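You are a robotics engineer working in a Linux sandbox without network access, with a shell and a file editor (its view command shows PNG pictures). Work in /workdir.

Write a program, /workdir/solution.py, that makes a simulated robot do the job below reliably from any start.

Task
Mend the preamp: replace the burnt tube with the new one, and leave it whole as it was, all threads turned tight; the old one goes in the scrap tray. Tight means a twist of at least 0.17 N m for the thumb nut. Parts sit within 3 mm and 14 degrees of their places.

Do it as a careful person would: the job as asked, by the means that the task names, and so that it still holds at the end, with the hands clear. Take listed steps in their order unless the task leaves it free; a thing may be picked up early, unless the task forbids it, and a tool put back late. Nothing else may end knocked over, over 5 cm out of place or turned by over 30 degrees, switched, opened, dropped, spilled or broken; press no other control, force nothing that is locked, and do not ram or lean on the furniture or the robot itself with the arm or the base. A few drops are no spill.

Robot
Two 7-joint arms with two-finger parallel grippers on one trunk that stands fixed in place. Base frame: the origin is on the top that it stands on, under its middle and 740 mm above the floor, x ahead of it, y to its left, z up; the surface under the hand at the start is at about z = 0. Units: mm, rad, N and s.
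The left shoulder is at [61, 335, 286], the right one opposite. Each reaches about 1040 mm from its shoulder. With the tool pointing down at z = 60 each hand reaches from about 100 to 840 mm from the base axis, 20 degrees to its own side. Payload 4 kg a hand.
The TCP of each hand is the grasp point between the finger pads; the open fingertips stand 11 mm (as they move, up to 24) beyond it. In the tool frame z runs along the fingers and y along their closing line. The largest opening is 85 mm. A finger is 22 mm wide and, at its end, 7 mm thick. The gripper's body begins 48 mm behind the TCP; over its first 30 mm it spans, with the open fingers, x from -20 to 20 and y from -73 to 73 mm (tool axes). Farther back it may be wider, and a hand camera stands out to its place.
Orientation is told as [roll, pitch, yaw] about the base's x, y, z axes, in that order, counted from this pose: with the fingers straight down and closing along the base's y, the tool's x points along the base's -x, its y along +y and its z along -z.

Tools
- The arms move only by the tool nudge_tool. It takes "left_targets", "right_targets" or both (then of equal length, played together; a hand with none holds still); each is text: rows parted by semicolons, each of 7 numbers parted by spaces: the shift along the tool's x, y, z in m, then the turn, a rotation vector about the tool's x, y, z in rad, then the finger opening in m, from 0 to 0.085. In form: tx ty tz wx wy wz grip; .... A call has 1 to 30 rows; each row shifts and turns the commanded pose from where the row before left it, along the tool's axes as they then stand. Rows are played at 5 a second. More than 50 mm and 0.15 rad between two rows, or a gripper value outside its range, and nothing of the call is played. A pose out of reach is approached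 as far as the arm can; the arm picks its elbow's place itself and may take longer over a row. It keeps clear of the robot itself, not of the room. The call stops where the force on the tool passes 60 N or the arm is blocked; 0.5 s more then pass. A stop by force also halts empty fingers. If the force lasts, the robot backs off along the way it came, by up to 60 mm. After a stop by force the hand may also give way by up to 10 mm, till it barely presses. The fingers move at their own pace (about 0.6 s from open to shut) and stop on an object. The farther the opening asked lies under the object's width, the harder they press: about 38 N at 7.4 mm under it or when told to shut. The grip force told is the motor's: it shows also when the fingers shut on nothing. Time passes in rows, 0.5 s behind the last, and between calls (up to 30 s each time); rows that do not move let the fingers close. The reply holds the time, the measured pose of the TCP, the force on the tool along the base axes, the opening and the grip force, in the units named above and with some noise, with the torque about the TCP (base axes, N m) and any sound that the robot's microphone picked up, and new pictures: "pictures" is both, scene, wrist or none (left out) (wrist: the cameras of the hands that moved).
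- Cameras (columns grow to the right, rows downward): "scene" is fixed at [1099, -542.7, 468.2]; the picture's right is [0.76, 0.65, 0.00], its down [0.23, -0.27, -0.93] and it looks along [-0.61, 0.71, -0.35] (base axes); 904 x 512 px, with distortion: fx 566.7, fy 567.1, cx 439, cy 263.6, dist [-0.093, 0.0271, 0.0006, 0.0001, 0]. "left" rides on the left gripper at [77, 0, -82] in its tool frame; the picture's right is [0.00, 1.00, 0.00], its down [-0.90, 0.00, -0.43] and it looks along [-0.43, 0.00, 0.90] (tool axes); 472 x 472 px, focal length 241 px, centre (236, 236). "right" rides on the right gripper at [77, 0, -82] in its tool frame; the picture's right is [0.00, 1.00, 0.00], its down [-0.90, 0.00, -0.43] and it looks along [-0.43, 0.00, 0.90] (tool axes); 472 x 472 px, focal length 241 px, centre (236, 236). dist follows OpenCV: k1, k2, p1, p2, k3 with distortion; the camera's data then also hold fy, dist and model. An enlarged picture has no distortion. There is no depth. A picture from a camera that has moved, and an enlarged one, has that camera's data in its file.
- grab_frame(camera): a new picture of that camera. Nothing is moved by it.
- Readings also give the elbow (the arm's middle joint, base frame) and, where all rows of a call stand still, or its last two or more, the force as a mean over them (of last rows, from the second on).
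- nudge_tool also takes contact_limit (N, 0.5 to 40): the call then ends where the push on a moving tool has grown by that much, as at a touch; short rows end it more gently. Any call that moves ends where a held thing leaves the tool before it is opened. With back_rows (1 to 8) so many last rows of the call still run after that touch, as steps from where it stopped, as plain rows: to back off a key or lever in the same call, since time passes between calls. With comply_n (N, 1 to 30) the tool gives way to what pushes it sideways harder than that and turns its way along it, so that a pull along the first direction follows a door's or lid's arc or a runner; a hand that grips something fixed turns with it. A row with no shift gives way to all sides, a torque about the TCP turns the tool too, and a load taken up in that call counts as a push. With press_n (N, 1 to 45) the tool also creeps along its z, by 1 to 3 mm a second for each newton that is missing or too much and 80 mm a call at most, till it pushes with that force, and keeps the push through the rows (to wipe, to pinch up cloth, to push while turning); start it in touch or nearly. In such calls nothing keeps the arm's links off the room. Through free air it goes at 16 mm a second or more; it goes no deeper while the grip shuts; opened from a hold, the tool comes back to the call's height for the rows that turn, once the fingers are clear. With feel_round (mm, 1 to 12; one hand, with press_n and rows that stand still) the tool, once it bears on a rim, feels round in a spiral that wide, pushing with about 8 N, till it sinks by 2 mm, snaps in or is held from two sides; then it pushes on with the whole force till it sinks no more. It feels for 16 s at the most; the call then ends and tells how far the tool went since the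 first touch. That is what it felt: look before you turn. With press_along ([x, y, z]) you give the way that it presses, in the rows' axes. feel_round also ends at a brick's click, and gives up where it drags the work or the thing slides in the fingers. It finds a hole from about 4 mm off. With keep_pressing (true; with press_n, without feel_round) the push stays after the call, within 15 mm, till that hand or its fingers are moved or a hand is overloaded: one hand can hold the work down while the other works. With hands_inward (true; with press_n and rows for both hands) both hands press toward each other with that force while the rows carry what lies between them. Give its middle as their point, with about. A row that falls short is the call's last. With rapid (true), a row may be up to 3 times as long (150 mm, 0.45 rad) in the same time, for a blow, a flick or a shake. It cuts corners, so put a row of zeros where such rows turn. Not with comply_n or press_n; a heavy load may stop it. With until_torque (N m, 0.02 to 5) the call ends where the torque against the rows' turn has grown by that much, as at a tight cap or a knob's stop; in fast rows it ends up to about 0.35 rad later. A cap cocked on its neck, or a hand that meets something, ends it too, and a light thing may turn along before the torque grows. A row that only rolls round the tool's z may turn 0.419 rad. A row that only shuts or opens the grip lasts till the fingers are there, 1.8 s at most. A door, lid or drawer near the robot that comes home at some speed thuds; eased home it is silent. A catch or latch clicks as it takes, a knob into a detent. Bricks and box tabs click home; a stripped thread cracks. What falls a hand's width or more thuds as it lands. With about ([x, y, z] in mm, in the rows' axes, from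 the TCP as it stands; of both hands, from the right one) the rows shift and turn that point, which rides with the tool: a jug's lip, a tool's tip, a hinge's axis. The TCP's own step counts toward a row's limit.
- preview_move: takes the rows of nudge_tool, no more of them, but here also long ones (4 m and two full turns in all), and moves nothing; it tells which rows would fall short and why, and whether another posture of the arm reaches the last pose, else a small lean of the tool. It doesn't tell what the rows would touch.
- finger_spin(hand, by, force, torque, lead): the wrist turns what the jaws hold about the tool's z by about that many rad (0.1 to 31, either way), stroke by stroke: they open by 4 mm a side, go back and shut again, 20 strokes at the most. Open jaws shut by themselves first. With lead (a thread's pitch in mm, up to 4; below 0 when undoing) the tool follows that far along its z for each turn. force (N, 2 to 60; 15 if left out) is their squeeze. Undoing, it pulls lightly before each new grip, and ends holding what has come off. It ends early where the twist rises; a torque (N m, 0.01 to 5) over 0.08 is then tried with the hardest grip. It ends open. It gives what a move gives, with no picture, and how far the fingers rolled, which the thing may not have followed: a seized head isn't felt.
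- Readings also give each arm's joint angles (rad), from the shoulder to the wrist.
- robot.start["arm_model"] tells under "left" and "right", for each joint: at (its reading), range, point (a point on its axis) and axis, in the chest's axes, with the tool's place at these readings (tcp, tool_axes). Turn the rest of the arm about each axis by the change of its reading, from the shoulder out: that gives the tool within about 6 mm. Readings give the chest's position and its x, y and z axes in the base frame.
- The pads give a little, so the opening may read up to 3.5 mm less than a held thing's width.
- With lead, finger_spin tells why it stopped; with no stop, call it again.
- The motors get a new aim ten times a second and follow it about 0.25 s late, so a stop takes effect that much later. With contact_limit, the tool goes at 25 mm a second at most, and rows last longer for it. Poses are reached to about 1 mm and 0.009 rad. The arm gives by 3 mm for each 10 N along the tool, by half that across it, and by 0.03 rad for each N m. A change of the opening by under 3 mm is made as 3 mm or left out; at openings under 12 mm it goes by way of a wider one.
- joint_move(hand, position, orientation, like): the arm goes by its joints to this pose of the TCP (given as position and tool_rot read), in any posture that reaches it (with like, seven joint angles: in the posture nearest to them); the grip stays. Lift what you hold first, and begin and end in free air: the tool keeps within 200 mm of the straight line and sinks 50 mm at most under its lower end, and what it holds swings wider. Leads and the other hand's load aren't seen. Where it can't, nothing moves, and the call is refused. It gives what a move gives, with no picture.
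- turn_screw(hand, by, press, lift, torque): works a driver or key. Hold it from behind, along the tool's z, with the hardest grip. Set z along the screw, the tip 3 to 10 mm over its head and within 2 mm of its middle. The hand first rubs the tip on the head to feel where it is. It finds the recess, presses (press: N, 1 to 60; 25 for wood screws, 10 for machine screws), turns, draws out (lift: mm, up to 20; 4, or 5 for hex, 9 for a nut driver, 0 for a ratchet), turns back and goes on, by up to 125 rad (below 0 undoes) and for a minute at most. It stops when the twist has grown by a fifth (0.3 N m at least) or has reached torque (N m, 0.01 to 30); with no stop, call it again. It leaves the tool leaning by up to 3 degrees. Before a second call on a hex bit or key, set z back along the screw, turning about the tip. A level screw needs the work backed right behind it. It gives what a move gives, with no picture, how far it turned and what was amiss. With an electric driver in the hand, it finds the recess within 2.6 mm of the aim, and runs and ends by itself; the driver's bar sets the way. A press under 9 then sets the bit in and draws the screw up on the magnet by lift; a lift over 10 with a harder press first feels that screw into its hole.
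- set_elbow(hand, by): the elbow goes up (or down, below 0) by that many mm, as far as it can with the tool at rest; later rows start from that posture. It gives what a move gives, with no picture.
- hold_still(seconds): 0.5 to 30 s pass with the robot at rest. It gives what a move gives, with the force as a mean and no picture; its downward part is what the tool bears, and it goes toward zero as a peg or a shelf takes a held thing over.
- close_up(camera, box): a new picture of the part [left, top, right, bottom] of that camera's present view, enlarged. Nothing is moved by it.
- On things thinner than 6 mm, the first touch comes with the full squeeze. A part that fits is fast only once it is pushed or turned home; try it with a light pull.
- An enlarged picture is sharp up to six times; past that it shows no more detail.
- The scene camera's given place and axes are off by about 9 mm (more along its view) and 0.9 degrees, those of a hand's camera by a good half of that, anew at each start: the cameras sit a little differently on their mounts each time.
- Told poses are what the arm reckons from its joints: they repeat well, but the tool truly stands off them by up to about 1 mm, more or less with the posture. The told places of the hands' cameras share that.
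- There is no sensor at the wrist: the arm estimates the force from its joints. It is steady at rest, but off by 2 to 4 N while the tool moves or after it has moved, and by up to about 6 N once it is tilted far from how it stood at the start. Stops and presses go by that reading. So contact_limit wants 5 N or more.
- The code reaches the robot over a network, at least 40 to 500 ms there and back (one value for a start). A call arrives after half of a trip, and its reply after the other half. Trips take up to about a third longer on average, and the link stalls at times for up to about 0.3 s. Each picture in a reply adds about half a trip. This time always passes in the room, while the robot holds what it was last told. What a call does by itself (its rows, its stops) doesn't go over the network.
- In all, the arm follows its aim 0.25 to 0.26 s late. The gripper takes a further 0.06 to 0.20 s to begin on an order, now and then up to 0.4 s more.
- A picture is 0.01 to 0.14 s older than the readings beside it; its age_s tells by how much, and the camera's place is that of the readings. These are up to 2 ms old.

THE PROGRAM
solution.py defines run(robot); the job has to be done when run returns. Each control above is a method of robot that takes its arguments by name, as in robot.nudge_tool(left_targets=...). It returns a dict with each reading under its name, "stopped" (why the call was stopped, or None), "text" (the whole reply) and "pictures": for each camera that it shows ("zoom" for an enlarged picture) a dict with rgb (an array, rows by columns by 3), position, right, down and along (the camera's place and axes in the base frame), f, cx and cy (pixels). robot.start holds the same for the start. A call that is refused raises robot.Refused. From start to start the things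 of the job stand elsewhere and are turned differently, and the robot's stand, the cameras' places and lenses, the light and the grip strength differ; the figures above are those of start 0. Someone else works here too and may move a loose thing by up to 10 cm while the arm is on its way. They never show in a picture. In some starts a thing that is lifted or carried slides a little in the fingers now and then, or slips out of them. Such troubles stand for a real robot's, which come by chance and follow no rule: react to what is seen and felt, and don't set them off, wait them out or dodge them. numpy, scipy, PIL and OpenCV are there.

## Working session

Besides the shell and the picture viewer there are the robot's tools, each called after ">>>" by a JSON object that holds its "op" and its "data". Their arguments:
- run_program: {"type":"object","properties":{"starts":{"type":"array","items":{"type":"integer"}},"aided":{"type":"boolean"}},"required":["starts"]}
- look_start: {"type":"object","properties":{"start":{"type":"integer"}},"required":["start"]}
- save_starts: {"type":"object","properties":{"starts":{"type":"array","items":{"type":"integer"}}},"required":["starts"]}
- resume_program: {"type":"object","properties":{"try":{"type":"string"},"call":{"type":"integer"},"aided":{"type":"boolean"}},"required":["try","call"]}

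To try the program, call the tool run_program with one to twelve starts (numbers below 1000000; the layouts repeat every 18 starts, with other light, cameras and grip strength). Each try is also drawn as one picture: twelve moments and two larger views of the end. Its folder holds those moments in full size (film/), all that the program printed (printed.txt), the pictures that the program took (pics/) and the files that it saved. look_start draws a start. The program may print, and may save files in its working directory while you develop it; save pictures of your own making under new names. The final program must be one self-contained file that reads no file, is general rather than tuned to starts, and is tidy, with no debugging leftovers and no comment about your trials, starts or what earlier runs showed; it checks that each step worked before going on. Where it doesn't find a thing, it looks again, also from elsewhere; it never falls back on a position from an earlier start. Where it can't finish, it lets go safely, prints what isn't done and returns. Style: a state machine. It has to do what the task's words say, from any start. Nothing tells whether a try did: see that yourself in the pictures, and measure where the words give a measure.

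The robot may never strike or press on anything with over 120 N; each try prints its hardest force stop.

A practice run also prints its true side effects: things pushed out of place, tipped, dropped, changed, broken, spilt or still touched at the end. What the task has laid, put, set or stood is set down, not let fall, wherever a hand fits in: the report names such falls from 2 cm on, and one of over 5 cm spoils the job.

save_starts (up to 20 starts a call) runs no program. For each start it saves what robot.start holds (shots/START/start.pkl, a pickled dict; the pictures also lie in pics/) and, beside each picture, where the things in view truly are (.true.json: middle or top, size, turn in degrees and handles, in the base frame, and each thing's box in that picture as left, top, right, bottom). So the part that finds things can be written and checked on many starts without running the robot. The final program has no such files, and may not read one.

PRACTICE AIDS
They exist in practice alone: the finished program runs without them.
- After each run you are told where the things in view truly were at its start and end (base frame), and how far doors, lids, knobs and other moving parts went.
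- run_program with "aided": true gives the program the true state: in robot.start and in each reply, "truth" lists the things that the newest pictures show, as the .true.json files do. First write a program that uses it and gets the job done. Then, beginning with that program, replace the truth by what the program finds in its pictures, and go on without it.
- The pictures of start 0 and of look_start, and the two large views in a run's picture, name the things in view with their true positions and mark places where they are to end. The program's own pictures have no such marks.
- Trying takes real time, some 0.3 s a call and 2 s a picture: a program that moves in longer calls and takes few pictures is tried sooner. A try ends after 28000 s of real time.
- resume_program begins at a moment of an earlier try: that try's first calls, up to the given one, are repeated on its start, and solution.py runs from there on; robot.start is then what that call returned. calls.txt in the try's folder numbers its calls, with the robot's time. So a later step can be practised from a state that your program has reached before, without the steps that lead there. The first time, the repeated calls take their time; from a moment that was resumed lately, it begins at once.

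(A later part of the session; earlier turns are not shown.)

View /tmp/a.png

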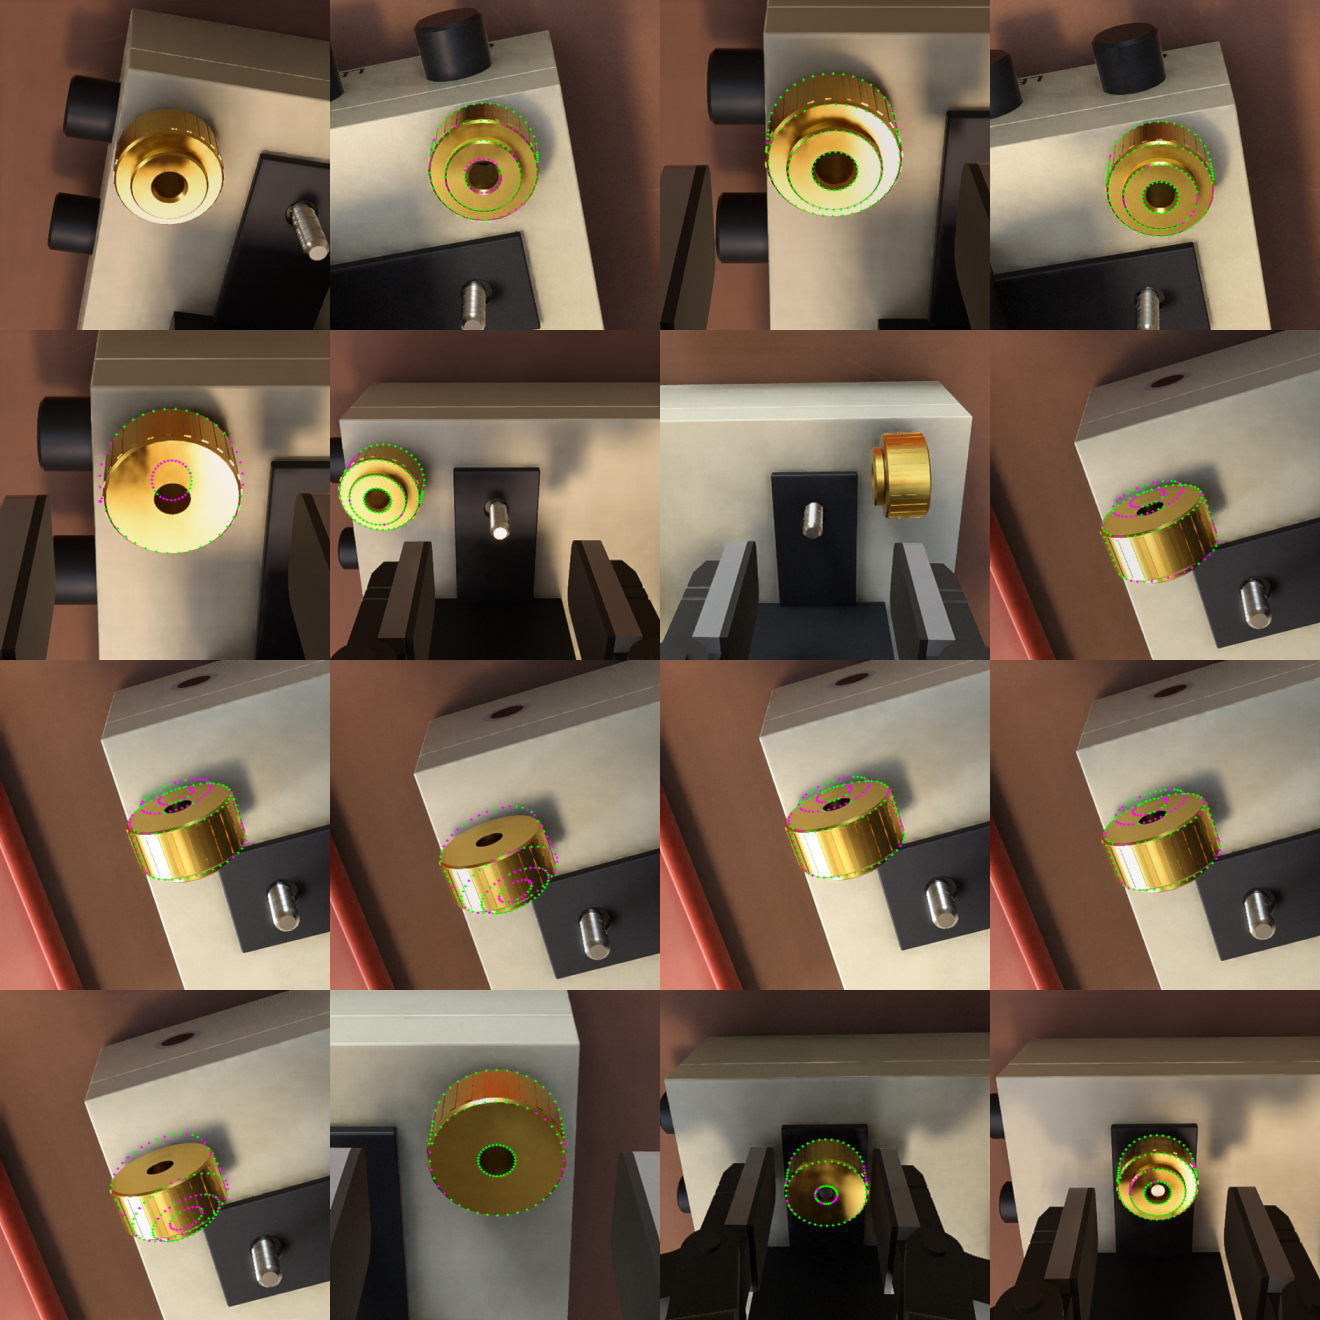

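```bash
cd /workdir/dev && wc -l *.py && cat geometry.py vision.py
```

```text
   242 arm.py
    68 base.py
   274 bench.py
    22 c1.py
    22 c2.py
    33 devrig.py
    21 e1.py
    18 e10.py
    12 e11.py
    16 e12.py
    20 e13.py
    13 e14.py
    23 e15.py
    15 e2.py
    23 e20.py
    23 e21.py
    13 e22.py
    26 e3.py
    20 e4.py
    31 e5.py
    22 e6.py
    20 e7.py
    25 e8.py
    26 e9.py
     4 ed.py
   157 geometry.py
    20 held.py
   108 hooks.py
   635 job.py
    52 lab.py
   153 motion.py
   153 motion_old.py
     1 p0.py
    13 sheet.py
    10 summ.py
     9 t1.py
    15 t10.py
     3 t11.py
    23 t12.py
     8 t13.py
    25 t14.py
     7 t15.py
    20 t16.py
    13 t17.py
     6 t2.py
    33 t3.py
    26 t4.py
    22 t5.py
    16 t6.py
     9 t7.py
    13 t8.py
    16 t9.py
   288 things.py
   273 vision.py
  3159 total
import collections
import functools
import itertools
import math
import re

import cv2
import numpy as np
from scipy.ndimage import map_coordinates
from scipy.spatial.transform import Rotation

UP = np.array([0.0, 0.0, 1.0])
DOWN = np.diag([-1.0, 1.0, -1.0])


def vec(*values):
    return np.array(values, float)


def unit(v):
    return np.asarray(v, float) / np.linalg.norm(v)


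def turn(rotvec):
    return Rotation.from_rotvec(rotvec).as_matrix()


def rotvec(matrix):
    return Rotation.from_matrix(matrix).as_rotvec()


def yawed(angle):
    return turn([0.0, 0.0, angle])


def heading(angle):
    return vec(math.cos(angle), math.sin(angle), 0.0)


def bearing(v):
    return math.atan2(v[1], v[0])


def wrap(angle):
    return (angle + math.pi) % (2 * math.pi) - math.pi


def at_height(p, z):
    return vec(p[0], p[1], z)


def axes(x, z):
    """The frame with this z axis whose x axis is nearest to x."""
    z = unit(z)
    x = unit(x - np.dot(x, z) * z)
    return np.column_stack([x, np.cross(z, x), z])


def hand_down(camera_bearing):
    """The tool pointing down, with its camera standing out toward this bearing."""
    return axes(heading(camera_bearing), -UP)


class Frame:
    """A place and three axes."""

    def __init__(self, p, R):
        self.p, self.R = np.array(p, float), R

    def __call__(self, *point):
        return self.p + self.R @ vec(*point)

    def out(self, points):
        return self.p + np.asarray(points, float) @ self.R.T

    def into(self, points):
        return (np.asarray(points, float) - self.p) @ self.R

    def __matmul__(self, other):
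        return Frame(self.out(other.p), self.R @ other.R)

    def inverse(self):
        return Frame(-self.p @ self.R, self.R.T)

    def lifted(self, height):
        return Frame(self.p + height * UP, self.R)

    def moved(self, shift, spin=(0.0, 0.0, 0.0)):
        return Frame(self(*shift), self.R @ turn(spin))

    @property
    def yaw(self):
        return bearing(self.R[:, 0])


def level(x, y, z, yaw):
    return Frame(vec(x, y, z), yawed(yaw))


ORIGIN = level(0, 0, 0, 0)


def near_by(frame, distance, first_bearing=0.0):
    """The frame, and six more shifted level from it in opposite pairs."""
    shifts = [distance * heading(first_bearing + k * math.pi / 3) for k in (0, 3, 1, 4, 2, 5)]
    return [frame] + [Frame(frame.p + shift, frame.R) for shift in shifts]


class Box:
    def __init__(self, frame, low, high):
        self.frame, self.low, self.high = frame, vec(*low), vec(*high)

    def distance(self, points):
        """Signed distance of points from the box."""
        local = self.frame.into(points)
        gap = np.maximum(self.low - local, local - self.high)
        return np.linalg.norm(np.maximum(gap, 0), axis=-1) + np.minimum(gap.max(axis=-1), 0)

    def points(self, pitch):
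        """A lattice of points over the box."""
        spans = [np.linspace(a, b, 2 + int((b - a) / pitch)) for a, b in zip(self.low, self.high)]
        return self.frame.out(np.stack(np.meshgrid(*spans), axis=-1).reshape(-1, 3))

    def hides(self, eye, points, margin=0.0):
        """Which points lie behind the box as seen from the eye."""
        start = self.frame.into(eye)
        ray = self.frame.into(points) - start + 1e-9
        a, b = (self.low - margin - start) / ray, (self.high + margin - start) / ray
        enter, leave = np.minimum(a, b).max(axis=-1), np.maximum(a, b).min(axis=-1)
        return (enter < leave) & (enter < 1) & (leave > 0)


def finger_length(opening):
    """How far the fingertips stand beyond the TCP."""
    return float(np.interp(opening, [0, 25, 50, 70, 85], [24.0, 23.5, 20.5, 16.0, 11.0]))


def gripper_boxes(tool, opening):
    half, tip = opening / 2, finger_length(opening)
    boxes = [Box(tool, (-38, -45, -300), (38, 45, -75)), Box(tool, (-20, -40, -80), (20, 40, -47))]
    for near, far, width, back, front in ((half, half + 7.5, 11, tip - 38, tip),
                                          (half, half + 13, 8, tip - 38, tip - 9),
                                          (half, half + 22, 14, tip - 55, tip - 30),
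                                          (12, 52 + half / 2, 20, -80, tip - 54)):
        boxes += [Box(tool, (-width, near, back), (width, far, front)),
                  Box(tool, (-width, -far, back), (width, -near, front))]
    return boxes


@functools.lru_cache(maxsize=None)
def hand_points(opening):
    """Points all over the gripper, its camera and its fittings, in the tool's frame."""
    body, palm, *fingers = gripper_boxes(ORIGIN, opening)
    fittings = [Box(ORIGIN, (62, -18, -112), (98, 18, -72)), Box(ORIGIN, (-58, -22, -128), (-38, 22, -78)),
                Box(ORIGIN, (38, -35, -180), (85, 35, -145))]
    return np.vstack([box.points(45.0) for box in [body] + fittings] + [box.points(14.0) for box in fingers[:4]]
                     + [box.points(25.0) for box in fingers[4:] + [palm]])


# ---------------------------------------------------------------- pictures and edge fitting

CAMERA_AT = vec(77.0, 0.0, -82.0)
CAMERA_AXES = axes(vec(0.0, 1.0, 0.0), vec(-0.4305, 0.0, 0.9026))
BRIGHT, DARK, ANY = unit([1, 1, 1]), unit([-1, -1, -1]), np.zeros(3)
RED, COOL = unit([0.85, -0.45, -0.15]), vec(-2.0, 0.0, 2.0)

# Middle and spread of each paint in log brightness, warmth and redness.
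PALETTE = {"brown": [(4.65, 0.48, 0.16), (0.45, 0.13, 0.08)],
           "wood": [(5.05, 0.50, -0.11), (0.40, 0.15, 0.08)],
           "cream": [(5.30, 0.12, -0.04), (0.28, 0.11, 0.07)],
           "white": [(5.58, 0.03, -0.02), (0.08, 0.10, 0.07)],
           "grey": [(4.55, 0.08, 0.02), (0.28, 0.14, 0.08)],
           "black": [(3.75, 0.02, 0.02), (0.40, 0.16, 0.10)],
           "red": [(4.85, 0.76, 0.60), (0.45, 0.25, 0.18)],
           "brass": [(5.05, 1.05, -0.42), (0.45, 0.35, 0.20)]}


class View:
    """A hand camera's picture, placed by the tool's pose and the camera's mount."""

    def __init__(self, picture, tool, opening, mount, gain):
        self.image = picture["rgb"].astype(np.float32)
        self.f, self.centre = picture["f"], vec(picture["cx"], picture["cy"]) - 0.5
        self.tool, self.gripper, self.gain, self.blurs = tool, gripper_boxes(tool, opening), gain, {}
        self.place(mount)

    def place(self, mount):
        self.camera = Frame(self.tool(*(CAMERA_AT + mount[:3])),
                            self.tool.R @ turn(mount[3:]) @ CAMERA_AXES)
        self.eye = self.camera.p

    def project(self, points):
        local = self.camera.into(points)
        return self.centre + self.f * local[..., :2] / np.maximum(local[..., 2:], 1.0)

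    def scale(self, point):
        """Pixels for each millimetre at a point."""
        return self.f / max(self.camera.into(point)[2], 1.0)

    def on_level(self, pixel, z):
        ray = self.camera.R @ np.append((pixel - self.centre) / self.f, 1.0)
        return self.eye + ray * (z - self.eye[2]) / ray[2]

    def shows(self, points, boxes=(), margin=1.5):
        pixels = self.project(points)
        seen = ((pixels > 2) & (pixels < vec(*self.image.shape[1::-1]) - 3)).all(axis=-1)
        seen &= self.camera.into(points)[..., 2] > 20
        for box in self.gripper + list(boxes):
            seen &= ~box.hides(self.eye, points, margin)
        return seen

    def blurred(self, sigma):
        sigma = round(sigma, 1)
        if sigma not in self.blurs:
            self.blurs[sigma] = cv2.GaussianBlur(self.image, (0, 0), sigma)
        return self.blurs[sigma]

    def colours(self, points, sigma=0.7):
        return sample(self.blurred(sigma), self.project(points))


def sample(image, pixels):
    """Interpolated values of an image at an array of (column, row) places."""
    flat = pixels.reshape(-1, 2)
    planes = [map_coordinates(plane, flat.T[::-1], order=1, mode="nearest")
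              for plane in np.moveaxis(np.atleast_3d(image), 2, 0)]
    return np.stack(planes, axis=-1).reshape(pixels.shape[:-1] + (-1,))


class Edges:
    """Model edge points, each with its piece of the edge and a direction toward the inner side."""

    def __init__(self, points, along, inward, contrast, seen=True):
        self.points = points
        self.along, self.inward, self.contrast = (np.broadcast_to(a, points.shape)
                                                  for a in (along, inward, contrast))
        self.seen = np.broadcast_to(seen, len(points)).copy()

    @staticmethod
    def joined(*parts):
        return Edges(*(np.concatenate([getattr(part, name) for part in parts])
                       for name in ("points", "along", "inward", "contrast", "seen")))

    def behind(self, view, boxes):
        """Drops the points that these boxes hide."""
        sight = view.eye - self.points
        lifted = self.points + 3.0 * sight / np.linalg.norm(sight, axis=1, keepdims=True)
        for box in boxes:
            self.seen &= ~box.hides(view.eye, lifted, 0.7)
        return self

    def normals(self, view):
        """Their places in a picture, and the unit normals that point to the inner side there."""
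        pixels = view.project(self.points)
        along = view.project(self.points + 0.1 * self.along) - pixels
        normals = along[:, ::-1] * vec(-1, 1) / (np.linalg.norm(along, axis=1, keepdims=True) + 1e-9)
        side = ((view.project(self.points + 0.1 * self.inward) - pixels) * normals).sum(axis=1)
        return pixels, normals * np.where(side < 0, -1, 1)[:, None]


def segment(a, b, inner, contrast, count, seen=True):
    share = (np.arange(count)[:, None] + 1) / (count + 1)
    return Edges(a + share * (b - a), (b - a) / count, unit(inner - (a + b) / 2), contrast, seen)


def ring(frame, radius, height, contrast, count=40):
    """A circle round a frame's z axis."""
    angle = np.arange(count) * 2 * math.pi / count
    radial = np.outer(np.cos(angle), frame.R[:, 0]) + np.outer(np.sin(angle), frame.R[:, 1])
    along = np.cross(frame.R[:, 2], radial) * radius * angle[1]
    return Edges(frame(0, 0, height) + radius * radial, along, -radial, contrast)


def rim(view, frame, radius, height, end, contrast, count=40):
    """The part of a cylinder's upper (end=1) or lower (-1) rim that lies on its silhouette."""
    edges = ring(frame, radius, height, contrast, count)
    sight = edges.points - view.eye
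    wall_seen = (sight * edges.inward).sum(axis=1) > 0
    face_seen = end * (sight @ frame.R[:, 2]) < 0
    edges.seen &= wall_seen != face_seen
    edges.inward = edges.inward - end * frame.R[:, 2]
    return edges


def flanks(view, frame, radius, low, high, contrast, count=8):
    """The two straight sides of a cylinder's silhouette."""
    eye = frame.into(view.eye)
    spread = math.acos(min(radius / math.hypot(*eye[:2]), 1.0))
    parts = []
    for angle in (bearing(eye) - spread, bearing(eye) + spread):
        x, y, _ = radius * heading(angle)
        parts.append(segment(frame(x, y, low), frame(x, y, high), frame(0, 0, (low + high) / 2), contrast, count))
    return Edges.joined(*parts)


def dome(view, frame, radius, height, contrast, count=24):
    """The silhouette of a half ball on a frame's z axis."""
    sight = frame(0, 0, height) - view.eye
    share = radius ** 2 / (sight @ sight)
    facing = Frame(frame(0, 0, height) - share * sight, axes(frame.R @ vec(0.1, 0.2, 1.0), sight))
    edges = ring(facing, radius * math.sqrt(max(1 - share, 0.01)), 0.0, contrast, count)
    edges.seen &= frame.into(edges.points)[:, 2] > height
    return edges


def rectangle(frame, low, high, height, contrast, pitch=10.0, inset=0.0):
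    """A level outline; inset leaves out rounded corners."""
    corners = [frame(x, y, height) for x, y in (low, (high[0], low[1]), high, (low[0], high[1]))]
    parts = []
    for a, b in zip(corners, corners[1:] + corners[:1]):
        cut = inset * unit(b - a)
        count = max(1, round(np.linalg.norm(b - a) / pitch + 0.01))
        parts.append(segment(a + cut, b - cut, np.mean(corners, axis=0), contrast, count))
    return Edges.joined(*parts)


def silhouette(view, box, contrast, pitch=10.0):
    """The edges of a box that part a seen face from an unseen one."""
    eye, corners = box.frame.into(view.eye), (box.low, box.high)
    middle = box.frame.out((box.low + box.high) / 2)
    facing = (eye < box.low, eye > box.high)
    parts = []
    for k, i, j in ((0, 1, 2), (1, 2, 0), (2, 0, 1)):
        for s, t in ((0, 0), (0, 1), (1, 0), (1, 1)):
            ends = np.array(corners)
            ends[:, i], ends[:, j] = corners[s][i], corners[t][j]
            count = max(1, round((box.high[k] - box.low[k]) / pitch + 0.01))
            parts.append(segment(*box.frame.out(ends), middle, contrast, count, facing[s][i] != facing[t][j]))
    return Edges.joined(*parts)


def edge_offsets(view, edges, reach):
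    """For each model point: its pixel, its normal, the way to the best edge on it, and that edge's step."""
    pixels, normals = edges.normals(view)
    reach = max(reach * view.scale(edges.points.mean(axis=0)), 2.0)
    pace = max(reach / 12, 0.35)
    sigma = max(pace, view.f / 1100, 0.6)
    offsets = np.arange(-math.ceil(reach / pace) - 2, math.ceil(reach / pace) + 3) * pace
    lines = pixels[:, None] + offsets[:, None] * normals[:, None]
    image, aside = view.blurred(sigma), 2 * sigma * normals[:, None, ::-1] * vec(-1, 1)
    profile = sum(sample(image, lines + k * aside) for k in (-1, 0, 1)) / 3
    slope = np.gradient(profile, axis=1) / pace * 2.5 * math.hypot(sigma, 0.8)
    step = np.where(edges.contrast.any(axis=1)[:, None], (slope * edges.contrast[:, None]).sum(axis=2),
                    np.linalg.norm(slope, axis=2))
    peak = (step[:, 1:-1] >= step[:, :-2]) & (step[:, 1:-1] > step[:, 2:])
    merit = peak * np.sqrt(np.clip(step[:, 1:-1], 0, None)) * np.exp(-(offsets[1:-1] / reach) ** 2)
    best, rows = merit.argmax(axis=1) + 1, np.arange(len(pixels))
    before, top, after = (step[rows, best + k] for k in (-1, 0, 1))
    fine = np.clip(0.5 * (after - before) / np.maximum(2 * top - before - after, 1e-6), -0.5, 0.5)
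    seen = edges.seen & view.shows(edges.points)
    return pixels, normals, offsets[best] + fine * pace, top * (merit.max(axis=1) > 0), seen, reach


def fit(views, outline, guess, spread, reaches, least_step=10.0):
    """Draws a model's outline onto the pictures' edges; gives its parameters and the share that fits."""
    guess, spread = np.array(guess, float), np.array(spread, float)
    state, share = np.zeros(len(guess)), 0.0
    for reach in reaches:
        slopes, misses, weights, bands = [], [], [], []
        for view in views:
            edges = outline(guess + state * spread, view)
            pixels, normals, miss, step, seen, band = edge_offsets(view, edges, reach)
            columns = [((view.project(outline(guess + (state + nudge) * spread, view).points) - pixels)
                        * normals).sum(axis=1) / 1e-3 for nudge in np.eye(len(guess)) * 1e-3]
            slopes.append(np.column_stack(columns)[seen])
            misses.append(miss[seen])
            weights.append(np.clip(step[seen] / least_step - 0.5, 0, 1))
            bands.append(np.full(seen.sum(), band))
        slopes, misses, weights, bands = map(np.concatenate, (slopes, misses, weights, bands))
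        if len(misses) < 12:
            return guess, 0.0
        change = np.zeros(len(guess))
        for width in (1.0, 0.6, 0.4, 0.3, 0.3):
            left = misses - slopes @ change
            trust = weights / (1 + (left / (width * bands)) ** 2) ** 2 / (0.5 * bands) ** 2
            change = np.linalg.solve(slopes.T @ (trust[:, None] * slopes) + np.eye(len(guess)),
                                     slopes.T @ (trust * misses) - state)
        state += change
        share = float(np.mean(weights * (abs(misses - slopes @ change) < 0.5 * bands)))
    return guess + state * spread, share


def support(view, edges, reach, least_step=10.0):
    """How many pixels of an outline the picture bears out, less a share of those it does not."""
    pixels, _, miss, step, seen, band = edge_offsets(view, edges, reach)
    lengths = np.linalg.norm(view.project(edges.points + edges.along) - pixels, axis=1)
    borne = np.clip(step / least_step / 2, 0, 1) * (abs(miss) < 0.5 * band)
    return float((lengths * (borne - 0.35))[seen].sum())


def paints(colours):
    """How likely each colour is each paint of the palette, along a new last axis."""
    red, green, blue = np.moveaxis(np.log(colours + 15), -1, 0)
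    shade = np.stack([(red + green + blue) / 3, red - blue, red - 2 * green + blue], axis=-1)
    centres, spreads = np.moveaxis(np.array(list(PALETTE.values())), 1, 0)
    odds = np.exp(-0.5 * (((shade[..., None, :] - centres) / spreads) ** 2).sum(axis=-1)) + 1e-5
    return odds / odds.sum(axis=-1, keepdims=True)


def likeness(chances, names):
    """From -1 to 1: whether these are the named paints, or with "not" in front any others."""
    names = names.split()
    value = 2 * chances[..., [name in names for name in PALETTE]].sum(axis=-1) - 1
    return -value if names[0] == "not" else value


def search(views, patches, middle, radius, pitch, yaws, boxes=(), count=3):
    """Level frames near a place at which a pattern of painted patches best matches, best first."""
    inner = math.ceil(radius / pitch)
    margin = math.ceil(max(np.hypot(*points.T[:2]).max() for points, _ in patches) / pitch) + 1
    span = np.arange(-inner - margin, inner + margin + 1) * pitch
    grid = np.stack(np.meshgrid(middle[0] + span, middle[1] + span, [0.0], indexing="ij"), axis=-1)[:, :, 0]
    size, scores = 2 * inner + 1, np.zeros((len(yaws), 2 * inner + 1, 2 * inner + 1))
    for points, names in patches:
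        plane, total, number = grid + points[0, 2] * UP, 0.0, 0
        for view in views:
            blur = max(0.5, 0.35 * pitch * view.scale(at_height(middle, points[0, 2])))
            seen = view.shows(plane, boxes)
            total, number = total + seen * likeness(paints(view.gain * view.colours(plane, blur)), names), number + seen
        match = total / np.maximum(number, 1) / len(points) / len(patches)
        for score, yaw in zip(scores, yaws):
            for i, j, _ in np.round(points @ yawed(yaw).T / pitch).astype(int) + margin:
                score += match[i:i + size, j:j + size]
    found = []
    for _ in range(count):
        k, i, j = np.unravel_index(scores.argmax(), scores.shape)
        found.append((level(*grid[i + margin, j + margin], yaws[k]), float(scores[k, i, j])))
        near = margin // 2 + 1
        scores[:, max(i - near, 0):i + near + 1, max(j - near, 0):j + near + 1] = -1
    return found
```

```bash
cd /workdir/dev && cat things.py && cat t17.py && cat lab.py
```

```text
# ---------------------------------------------------------------- the things of the job

BOARD_TOP, DECK, BLOCK_TOP = 9.0, 63.0, 25.0
STUD_SPAN, STUD_TOP, SOCKET_SPAN, SOCKET_TOP = 94.0, 80.0, 25.0, 66.0
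FLANGE, CAGE_HEIGHT, NUT_HEIGHT = 3.0, 86.0, 15.0
BASE_RADIUS, BASE_HEIGHT, GLASS_RADIUS, GLASS_HEIGHT = 15.3, 20.0, 14.0, 58.5
TUBE_HEIGHT, SPIGOT = 71.5, 12.0
NUT_GAP, TUBE_GAP, CAGE_GAP = 32.0, 37.0, 68.0
BOARD_COLOUR = vec(154, 106, 87)


def patch(low, high, z, pitch):
    """Level points that fill a rectangle."""
    return np.unique(Box(ORIGIN, (*low, z), (*high, z)).points(pitch), axis=0)


def border(low, high, z, pitch):
    return rectangle(ORIGIN, low, high, z, ANY, pitch).points


def circle(radius, z, count):
    return ring(ORIGIN, radius, z, ANY, count).points


def side_grasp(slant, camera, depth, along):
    """The tool in a round thing's frame, coming from its x side at a slant to the axis.

    The camera stands toward the thing's top (1) or foot (-1). The fingertips end this deep
    beyond the axis, short of the far side, so the thing can be laid down.
    """
    sine, cosine = math.sin(slant), math.cos(slant)
    return Frame((23.5 * sine + 11 * abs(cosine) - depth, 0, along),
                 axes(camera * vec(-cosine, 0, sine), vec(-sine, 0, -cosine)))


class Thing:
    """Something on the bench: its shape, where it was last seen, and how far the job is with it."""
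    size, width, gap, height = 50.0, None, None, 0.0
    floors, grain, turns = [BOARD_TOP], 4.0, np.radians(np.arange(0, 180, 7.5))
    survey_height, least_score, least_share, good_share = 240.0, 0.3, 0.5, 0.76
    spread, reaches = (4, 4, 0, 0, 0, 0.1), (6, 4, 2.5, 1.5, 1, 0.7)
    play, tilts = None, [0.0]

    def __init__(self, name, status=None):
        self.name, self.status, self.frame = name, status, None

    def middle(self, frame):
        box = self.boxes(frame)[0]
        return frame.out((box.low + box.high) / 2)

    def points(self, frame, pitch=25.0):
        return np.vstack([box.points(pitch) for box in self.boxes(frame)])

    def variants(self, frame):
        """Frames that a rough search may confuse with this one."""
        return [frame]

    def resting(self, spot, floor):
        """Its frame when it rests at a level frame that the search has found; floor tells the heights there."""
        return spot.lifted(floor(spot.p) + self.height)


class Preamp(Thing):
    """Its frame lies at table height midway between the studs, with x toward the knobs."""
    size = 170.0
    turns = np.radians(np.arange(0, 360, 6.0))

    def boxes(self, frame):
        return [Box(frame, (-119.8, -124.6, BOARD_TOP), (49.8, 124.6, DECK)),
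                Box(frame, (-116, -112, DECK), (-62, 112, 114)),
                Box(frame, (50, -112, 22), (65, -58, 50))]

    def edges(self, view, frame):
        chassis, *fittings = self.boxes(frame)
        return silhouette(view, chassis, BRIGHT, 7.0).behind(view, fittings)

    def pattern(self, z):
        return [(border((-45, -116), (42, 116), z + DECK, 25.0), "cream white wood"),
                (np.vstack([patch((-102, y), (-78, y + 44), z + 110, 22.0) for y in (-95, 48)]), "grey black"),
                (border((-145, -150), (80, 150), z + 30, 25.0), "brown red")]

    def stud(self, side):
        return self.frame.moved((0, side * STUD_SPAN, STUD_TOP))

    def socket(self, side):
        return self.frame.moved((0, side * SOCKET_SPAN, SOCKET_TOP))


class Cage(Thing):
    """Its frame lies in the middle of its foot, with y along the flanges."""
    size, width, grain, floors = 120.0, 50.0, 6.0, [BOARD_TOP, DECK]
    play, tilts = (3, 0.3, 3, 0.005, 0.04, 0.01), [-0.1, 0.0, 0.1]

    def boxes(self, frame):
        return [Box(frame, (-25, -55, 0), (25, 55, CAGE_HEIGHT)), Box(frame, (-14, -108, 0), (14, 108, FLANGE))]

    def edges(self, view, frame):
        body, flanges = self.boxes(frame)
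        return Edges.joined(silhouette(view, body, DARK, 8.0).behind(view, [flanges]),
                            silhouette(view, flanges, DARK, 4.0).behind(view, [body]))

    def pattern(self, z):
        return [(patch((-21, -51), (21, 51), z + CAGE_HEIGHT, 10.0), "black grey"),
                (np.vstack([patch((-10, y), (10, y + 30), z + FLANGE, 10.0) for y in (-104, 74)]), "black grey"),
                (border((-22, -116), (22, 116), z, 10.0), "not black grey")]


class Nut(Thing):
    """Its frame lies in the middle of its top face; the other face has a collar."""
    size, width, gap, height = 24.0, 24.6, NUT_GAP + 3, NUT_HEIGHT
    floors, grain, turns, survey_height = [BOARD_TOP, DECK], 3.0, [0.0], 190.0
    least_score, good_share, reaches = 0.38, 0.9, (2.5, 1.5, 1, 0.6, 0.4)
    spread, play = (4, 4, 4, 0.15, 0.15, 0), (2, 0.3, 1, 0, 0.05, 0)

    def __init__(self, name, status, side):
        super().__init__(name, status)
        self.side = side

    def boxes(self, frame):
        return [Box(frame, (-12.5, -12.5, -NUT_HEIGHT), (12.5, 12.5, 0))]

    def edges(self, view, frame):
        eye = unit(frame.into(view.eye) + 6 * UP)[2]
        top = Edges.joined(ring(frame, 12.05, 0.0, ANY), ring(frame, 3.33, 0.0, DARK, 32))
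        if self.status not in ("lost", "loose") and frame.R[2, 2] > 0.9:
            return top
        foot = Edges.joined(ring(frame, 12.05, -12.0, ANY), ring(frame, 8.4, -NUT_HEIGHT, ANY),
                            ring(frame, 4.1, -NUT_HEIGHT, ANY, 24))
        rims = [rim(view, frame, 12.4, -0.3, 1, ANY), rim(view, frame, 12.4, -11.7, -1, ANY),
                rim(view, frame, 8.4, -NUT_HEIGHT, -1, ANY)]
        for part, seen in zip([top, foot] + rims, (eye > 0.2, eye < -0.2, eye <= 0.2, eye >= -0.2, abs(eye) < 0.2)):
            part.seen &= seen
        return Edges.joined(top, foot, *rims, flanks(view, frame, 12.45, -11.5, -0.5, ANY, 6))

    @staticmethod
    def tipped(foot, tilt, yaw):
        """Its frame when it rests on a place with its axis tilted from upright toward a bearing."""
        R = yawed(yaw + math.pi) @ turn((0, -tilt, 0))
        return Frame(foot + (12.5 * math.sin(tilt) + 7.5 * abs(math.cos(tilt))) * UP + 7.5 * R[:, 2], R)

    def variants(self, frame):
        poses = [(0, 0), (math.pi, 0), *itertools.product((0.7, 1.57, 2.4), np.radians(np.arange(0, 360, 30)))]
        return [self.tipped(foot.p, *pose) for pose in poses for foot in near_by(frame.lifted(-NUT_HEIGHT), 3.5)]

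    def grasps(self, slants):
        """Side grasps, with their drawbacks, whose fingertips keep short of the farther face."""
        for slant, camera in itertools.product(slants, (1, -1)):
            clear = 23.5 * abs(math.cos(slant)) + 11 * math.sin(slant) + 1
            along = clear - NUT_HEIGHT if slant < 1.6 else -clear
            yield 0.5 * slants.index(slant), side_grasp(slant, camera, 11.4, along)

    def pattern(self, z):
        return [(circle(11.0, z + NUT_HEIGHT, 16), "brass"), (circle(11.0, z, 16), "brass"),
                (circle(18.0, z + NUT_HEIGHT / 2, 16), "not brass"), (circle(24.0, z + NUT_HEIGHT / 2, 16), "not brass")]


class Stud(Thing):
    """Its frame lies in the middle of its tip."""
    size = 14.0

    @staticmethod
    def boxes(frame):
        return [Box(frame, (-3, -3, DECK - STUD_TOP), (3, 3, 0))]

    def edges(self, view, frame):
        return Edges.joined(ring(frame, 2.1, 0.0, BRIGHT, 24), flanks(view, frame, 3.0, -12.0, -3.0, BRIGHT))


class Tube(Thing):
    """Its frame lies under its base, with z toward the dome and x toward the key once that is seen."""
    size, width, gap = 55.0, 28.0, TUBE_GAP
    floors, turns = [BOARD_TOP, DECK], np.radians(np.arange(0, 360, 10.0))
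    least_score, least_share = 0.22, 0.53
    spread, play, tilts = (1.5, 4, 4, 0.2, 0.06, 0), (3, 0.3, 3, 0.01, 0.1, 0.01), np.linspace(-0.3, 0.3, 7)
    reaches, glass, cap = (6, 4, 2.5, 1.5, 1.3), COOL, DARK
    # Circles round the axis: radius, height, contrast toward the dome, and the steepness of sight that shows them.
    bands = [(BASE_RADIUS, BASE_HEIGHT, BRIGHT, -1, 0.45), (BASE_RADIUS, 18.3, DARK, 0.45, 1),
             (11.8, 19.0, BRIGHT, 0.75, 1), (12.3, 27.0, BRIGHT, -1, 1), (13.8, 53.5, DARK, -1, 1)]

    def boxes(self, frame):
        return [Box(frame, (-14.5, -14.5, 0), (14.5, 14.5, TUBE_HEIGHT)), Box(frame, (-6, -6, -SPIGOT), (6, 6, 0))]

    def edges(self, view, frame):
        eye = unit(frame.into(view.eye) - BASE_HEIGHT * UP)
        base, glass, cap = (COOL, self.glass, self.cap) if abs(frame.R[2, 2]) < 0.5 else (DARK, ANY, ANY)
        parts = [flanks(view, frame, BASE_RADIUS, 0.0, BASE_HEIGHT, base),
                 rim(view, frame, BASE_RADIUS, 0.0, -1, DARK, 32),
                 flanks(view, frame, GLASS_RADIUS, BASE_HEIGHT + 3, GLASS_HEIGHT, glass, 10),
                 dome(view, frame, GLASS_RADIUS, GLASS_HEIGHT, cap)]
        for radius, height, contrast, flattest, steepest in self.bands:
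            arc = ring(frame, radius, height, contrast, 32)
            arc.seen &= (arc.inward @ frame.R @ unit(at_height(eye, 0)) < -0.4) & (flattest < eye[2] <= steepest)
            arc.inward = frame.R[:, 2] + (eye[2] > 0.45) * arc.inward
            parts.append(arc)
        return Edges.joined(*parts)

    def pattern(self, z):
        return [(patch((-27, -11), (-12, 11), z + 14, 5.0), "black"),
                (patch((-5, -7), (34, 7), z + 14, 5.0), "grey black"),
                (border((-44, -20), (46, 20), z + 14, 6.0), "not grey black")]

    def variants(self, frame):
        flipped = frame.moved((0, 0, TUBE_HEIGHT - SPIGOT), (math.pi, 0, 0))
        shifts = [(0, 0), (0, -7), (0, 7), (4, 0), (-4, 0), (0, -14), (0, 14)]
        return [start.moved((0, across, along)) for start in (frame, flipped) for across, along in shifts]

    def resting(self, spot, floor):
        base, dome = (spot(x, 0, max(floor(spot.p), min(floor(spot(x, 0, 0)), BOARD_TOP)) + BASE_RADIUS) for x in (-28, 28))
        return Frame((base + dome) / 2, axes(UP, dome - base)).moved((0, 0, (SPIGOT - TUBE_HEIGHT) / 2))

    def keyed(self, view, frame):
        """The frame turned to the white stripe on the base, if the picture shows that."""
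        angles = np.arange(0, 2 * math.pi, 2 * math.pi / 180)
        rings = np.array([frame.out(circle(BASE_RADIUS + 0.4, z, len(angles))) for z in (6, 9, 12, 15)])
        pale = np.median(view.colours(rings).min(axis=-1), axis=0)
        pale = (np.roll(pale, 1) + pale + np.roll(pale, -1)) / 3
        ridge = pale - np.maximum(np.roll(pale, 6), np.roll(pale, -6))
        facing = np.cos(angles - bearing(frame.into(view.eye))) > 0.5
        best = int(np.argmax(ridge * (facing & view.shows(rings).all(axis=0))))
        if ridge[best] < 45 or not facing[best]:
            return None
        steps = np.arange(-5, 6)
        weights = np.clip(pale[(best + steps) % len(angles)] - (pale[best] - ridge[best] / 2), 0, None)
        return frame.moved((0, 0, 0), (0, 0, angles[1] * (best + steps @ weights / weights.sum())))

    def grasps(self, slants):
        """Side grasps with their drawbacks; the pads bear best on the middle of the glass."""
        for slant, camera, along in itertools.product(slants, (1, -1), (40, 46, 34, 52, 27, 20, 14, 8)):
            grasp = side_grasp(slant, camera, 12.5, along)
            grasp.p[2] += grasp.p[0] / math.tan(slant)
            yield 0.1 * abs(along - 41) + 0.5 * slants.index(slant), grasp


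class BurntTube(Tube):
    """Its glass is sooty and its mirror has turned white."""
    glass, cap, least_score, good_share = DARK, ANY, 0.35, 0.62
    play, tilts = (3, 0.3, 3, 0.01, 0.02, 0.01), [0.0]
    bands = [(BASE_RADIUS, 18.3, DARK, 0.45, 1), (GLASS_RADIUS, 56.0, BRIGHT, -1, 1)]

    def pattern(self, z):
        return [(patch((-27, -11), (-12, 11), z + 14, 5.0), "black grey"),
                (patch((-5, -9), (20, 9), z + 14, 5.0), "not white cream wood red"),
                (patch((30, -7), (36, 7), z + 14, 5.0), "white cream"),
                (border((-44, -20), (46, 20), z + 14, 6.0), "not grey black")]


class Block(Thing):
    """The wooden holder on the board; its frame lies at the mouth of its hole."""
    size, least_score = 40.0, 0.55
    turns = np.radians(np.arange(0, 90, 7.5))

    def boxes(self, frame):
        return [Box(frame, (-25, -25, BOARD_TOP - BLOCK_TOP), (25, 25, 0))]

    def edges(self, view, frame):
        return Edges.joined(rectangle(frame, (-25, -25), (25, 25), 0.0, BRIGHT, 5.0), ring(frame, 11.0, 0.0, DARK, 24))

    def pattern(self, z):
        return [(border((-22, -22), (22, 22), BLOCK_TOP, 5.0), "wood cream white brass"),
                (circle(5.0, BLOCK_TOP, 6), "brown black grey"),
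                (border((-30, -30), (30, 30), BLOCK_TOP, 6.0), "brown")]

    def resting(self, spot, floor):
        return spot.lifted(BLOCK_TOP)


class Tray(Thing):
    """Its frame lies in the middle of its floor, with x along its length."""
    size, height, grain, least_score, reaches = 85.0, 4.0, 5.0, 0.35, (6, 4, 2.5, 2)

    def boxes(self, frame):
        return [Box(frame, (-65, -50, -4), (65, 50, 0)),
                Box(frame, (-65, -50, 0), (-60, 50, 20)), Box(frame, (60, -50, 0), (65, 50, 20)),
                Box(frame, (-65, -50, 0), (65, -45, 20)), Box(frame, (-65, 45, 0), (65, 50, 20))]

    def edges(self, view, frame):
        return rectangle(frame, (-64.5, -49.2), (64.5, 49.2), 20.0, RED, 7.0, 10.0)

    def pattern(self, z):
        return [(border((-x, 15 - x), (x, x - 15), z + 22, 10.0), names)
                for x, names in ((55, "red"), (62, "red"), (67, "not red"), (74, "not red"))]


def lying(x, y, z, yaw):
    """The frame of a tube that lies with its middle here and its dome toward this bearing."""
    return Frame(vec(x, y, z), axes(UP, heading(yaw))).moved((0, 0, (SPIGOT - TUBE_HEIGHT) / 2))
exec(open('lab.py').read())
ims=[]
for run,n,side in [('031_start65',n,0) for n in (46,49,50,54,43,44)]+[('031_start60',n,1) for n in (53,57,60,70,73,82,84,52)]+[('031_start60',51,0),('031_start65',59,0)]:
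    v,b=vload(run,n); nut=b.nuts[side]; nut.status='lost'; nut.frame=None
    near={'031_start65':vec(555,-3,70),'031_start60':vec(585,168,70)}[run]
    if n in(51,59): near=b.preamp.stud(nut.side).p
    t=time.time(); ok=b.recognise(nut,v,near)
    if ok:
        fr,s=b.locate(nut,[v],nut.frame,nut.spread,(0.4,))
        print(run,n,nut.middle(nut.frame),'tilt %.0f'%math.degrees(math.acos(nut.frame.R[2,2])),'%.0f'%math.degrees(bearing(nut.frame.R[:,2])),'%.2f'%s,'%.1fs'%(time.time()-t))
    else: print(run,n,'no',len(b.candidates(nut,v,near,25,1)))
    ims.append(cv2.resize(draw(v,nut.edges(v,nut.frame) if ok else None,1,0.4),None,fx=.7,fy=.7,interpolation=cv2.INTER_AREA))
sheet(ims,4)
import pickle, json, glob, os, time, sys
for _f in ('geometry.py','vision.py','things.py','arm.py','bench.py','job.py'):
    if os.path.exists('/workdir/dev/'+_f): exec(compile(open('/workdir/dev/'+_f).read(),_f,'exec'))
np.set_printoptions(precision=2, suppress=True, linewidth=190)
def tool_of(d,h): return Frame(d[h+'_position'], Rotation.from_euler('xyz',d[h+'_tool_rot']).as_matrix()@DOWN)
def load(path, mount=np.zeros(6), by_camera=False):
    c=pickle.load(open(path if path.startswith('/') else '/workdir/runs/'+path+'.pkl','rb')); d=c['last']; h=c['cam']
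    tool=tool_of(d,h)
    if by_camera:
        R=axes(np.array(c['right']),np.array(c['along']))@CAMERA_AXES.T; tool=Frame(np.array(c['position'])-R@CAMERA_AT,R)
    v=View(c,tool,d[h+'_opening'],mount,np.ones(3)); v.truth=c.get('truth'); v.name=path; return v
def shot(s,h):
    d=pickle.load(open('/workdir/shots/%d/start.pkl'%s,'rb')); return View(d['pictures'][h],tool_of(d,h),d[h+'_opening'],np.zeros(6),np.ones(3))
def shot_truth(s):
    T=json.load(open(glob.glob('/workdir/shots/%d/pics/*scene*.true.json'%s)[0])); return T if isinstance(T,list) else T.get('things',T)
def amp_truth(T):
    c=[t for t in T if t['name']=='tube preamp'][0]; y=math.radians(c['yaw']-90); p=vec(*c['centre'])+28*heading(y); return level(p[0],p[1],0,y)
def draw(view, edges=None, up=2, reach=None, pts=None):
    im=cv2.resize(view.image.astype(np.uint8)[:,:,::-1],None,fx=up,fy=up,interpolation=cv2.INTER_CUBIC).copy()
    P=lambda q:(int((q[0]+.5)*up*16-8),int((q[1]+.5)*up*16-8))
    if edges is not None:
        px,n,miss,step,seen,band=edge_offsets(view,edges,reach or 0.5)
        for q,nn,m,s,ok in zip(px,n,miss,step,seen):
            if not ok: continue
            good=s>8 and abs(m)<0.5*band
            cv2.circle(im,P(q),20,(0,255,0) if good else (255,0,255),-1,cv2.LINE_AA,4)
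    if pts is not None:
        for q in view.project(np.atleast_2d(pts)): cv2.drawMarker(im,(P(q)[0]//16,P(q)[1]//16),(255,255,0),cv2.MARKER_CROSS,9)
    return im
def sheet(ims,cols,out='/tmp/a.png'):
    h=max(i.shape[0] for i in ims); w=max(i.shape[1] for i in ims)
    W=np.zeros((h*((len(ims)+cols-1)//cols),w*cols,3),np.uint8)
    for k,i in enumerate(ims): W[h*(k//cols):h*(k//cols)+i.shape[0], w*(k%cols):w*(k%cols)+i.shape[1]]=i
    cv2.imwrite(out,W)
def wire(im, proj, box, col=(0,255,0), up=1):
    c=np.array([[ (box.low,box.high)[(i>>k)&1][k] for k in range(3)] for i in range(8)]); q=(proj(box.frame.out(c))+.5)*up
    for i in range(8):
        for k in range(3):
            if not (i>>k)&1: cv2.line(im,tuple(q[i].astype(int)),tuple(q[i|1<<k].astype(int)),col,1,cv2.LINE_AA)
class FakeBench(Bench):
    def __init__(self, d):
        class R: pass
        r=R(); r.start=pickle.load(open('/workdir/shots/0/start.pkl','rb')); Bench.__init__(self,r)
        for t in self.things:
            if t.name in d['things']:
                p,Rm,st=d['things'][t.name]; t.frame=Frame(p,Rm); t.status=st
        self.station=self.preamp.frame
def vload(run,n):
    d=pickle.load(open(glob.glob('/workdir/runs/%03d_*/v%03d.pkl'%(run,n) if isinstance(run,int) else '/workdir/runs/%s/v%03d.pkl'%(run,n))[0],'rb'))
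    v=View(d,Frame(d['p'],d['R']),d['opening'],d['mount'],d['gain']); v.d=d; v.truth=d['truth']
    v.hold=Frame(*d['hold']) if d['hold'] else None
    return v,FakeBench(d)
```

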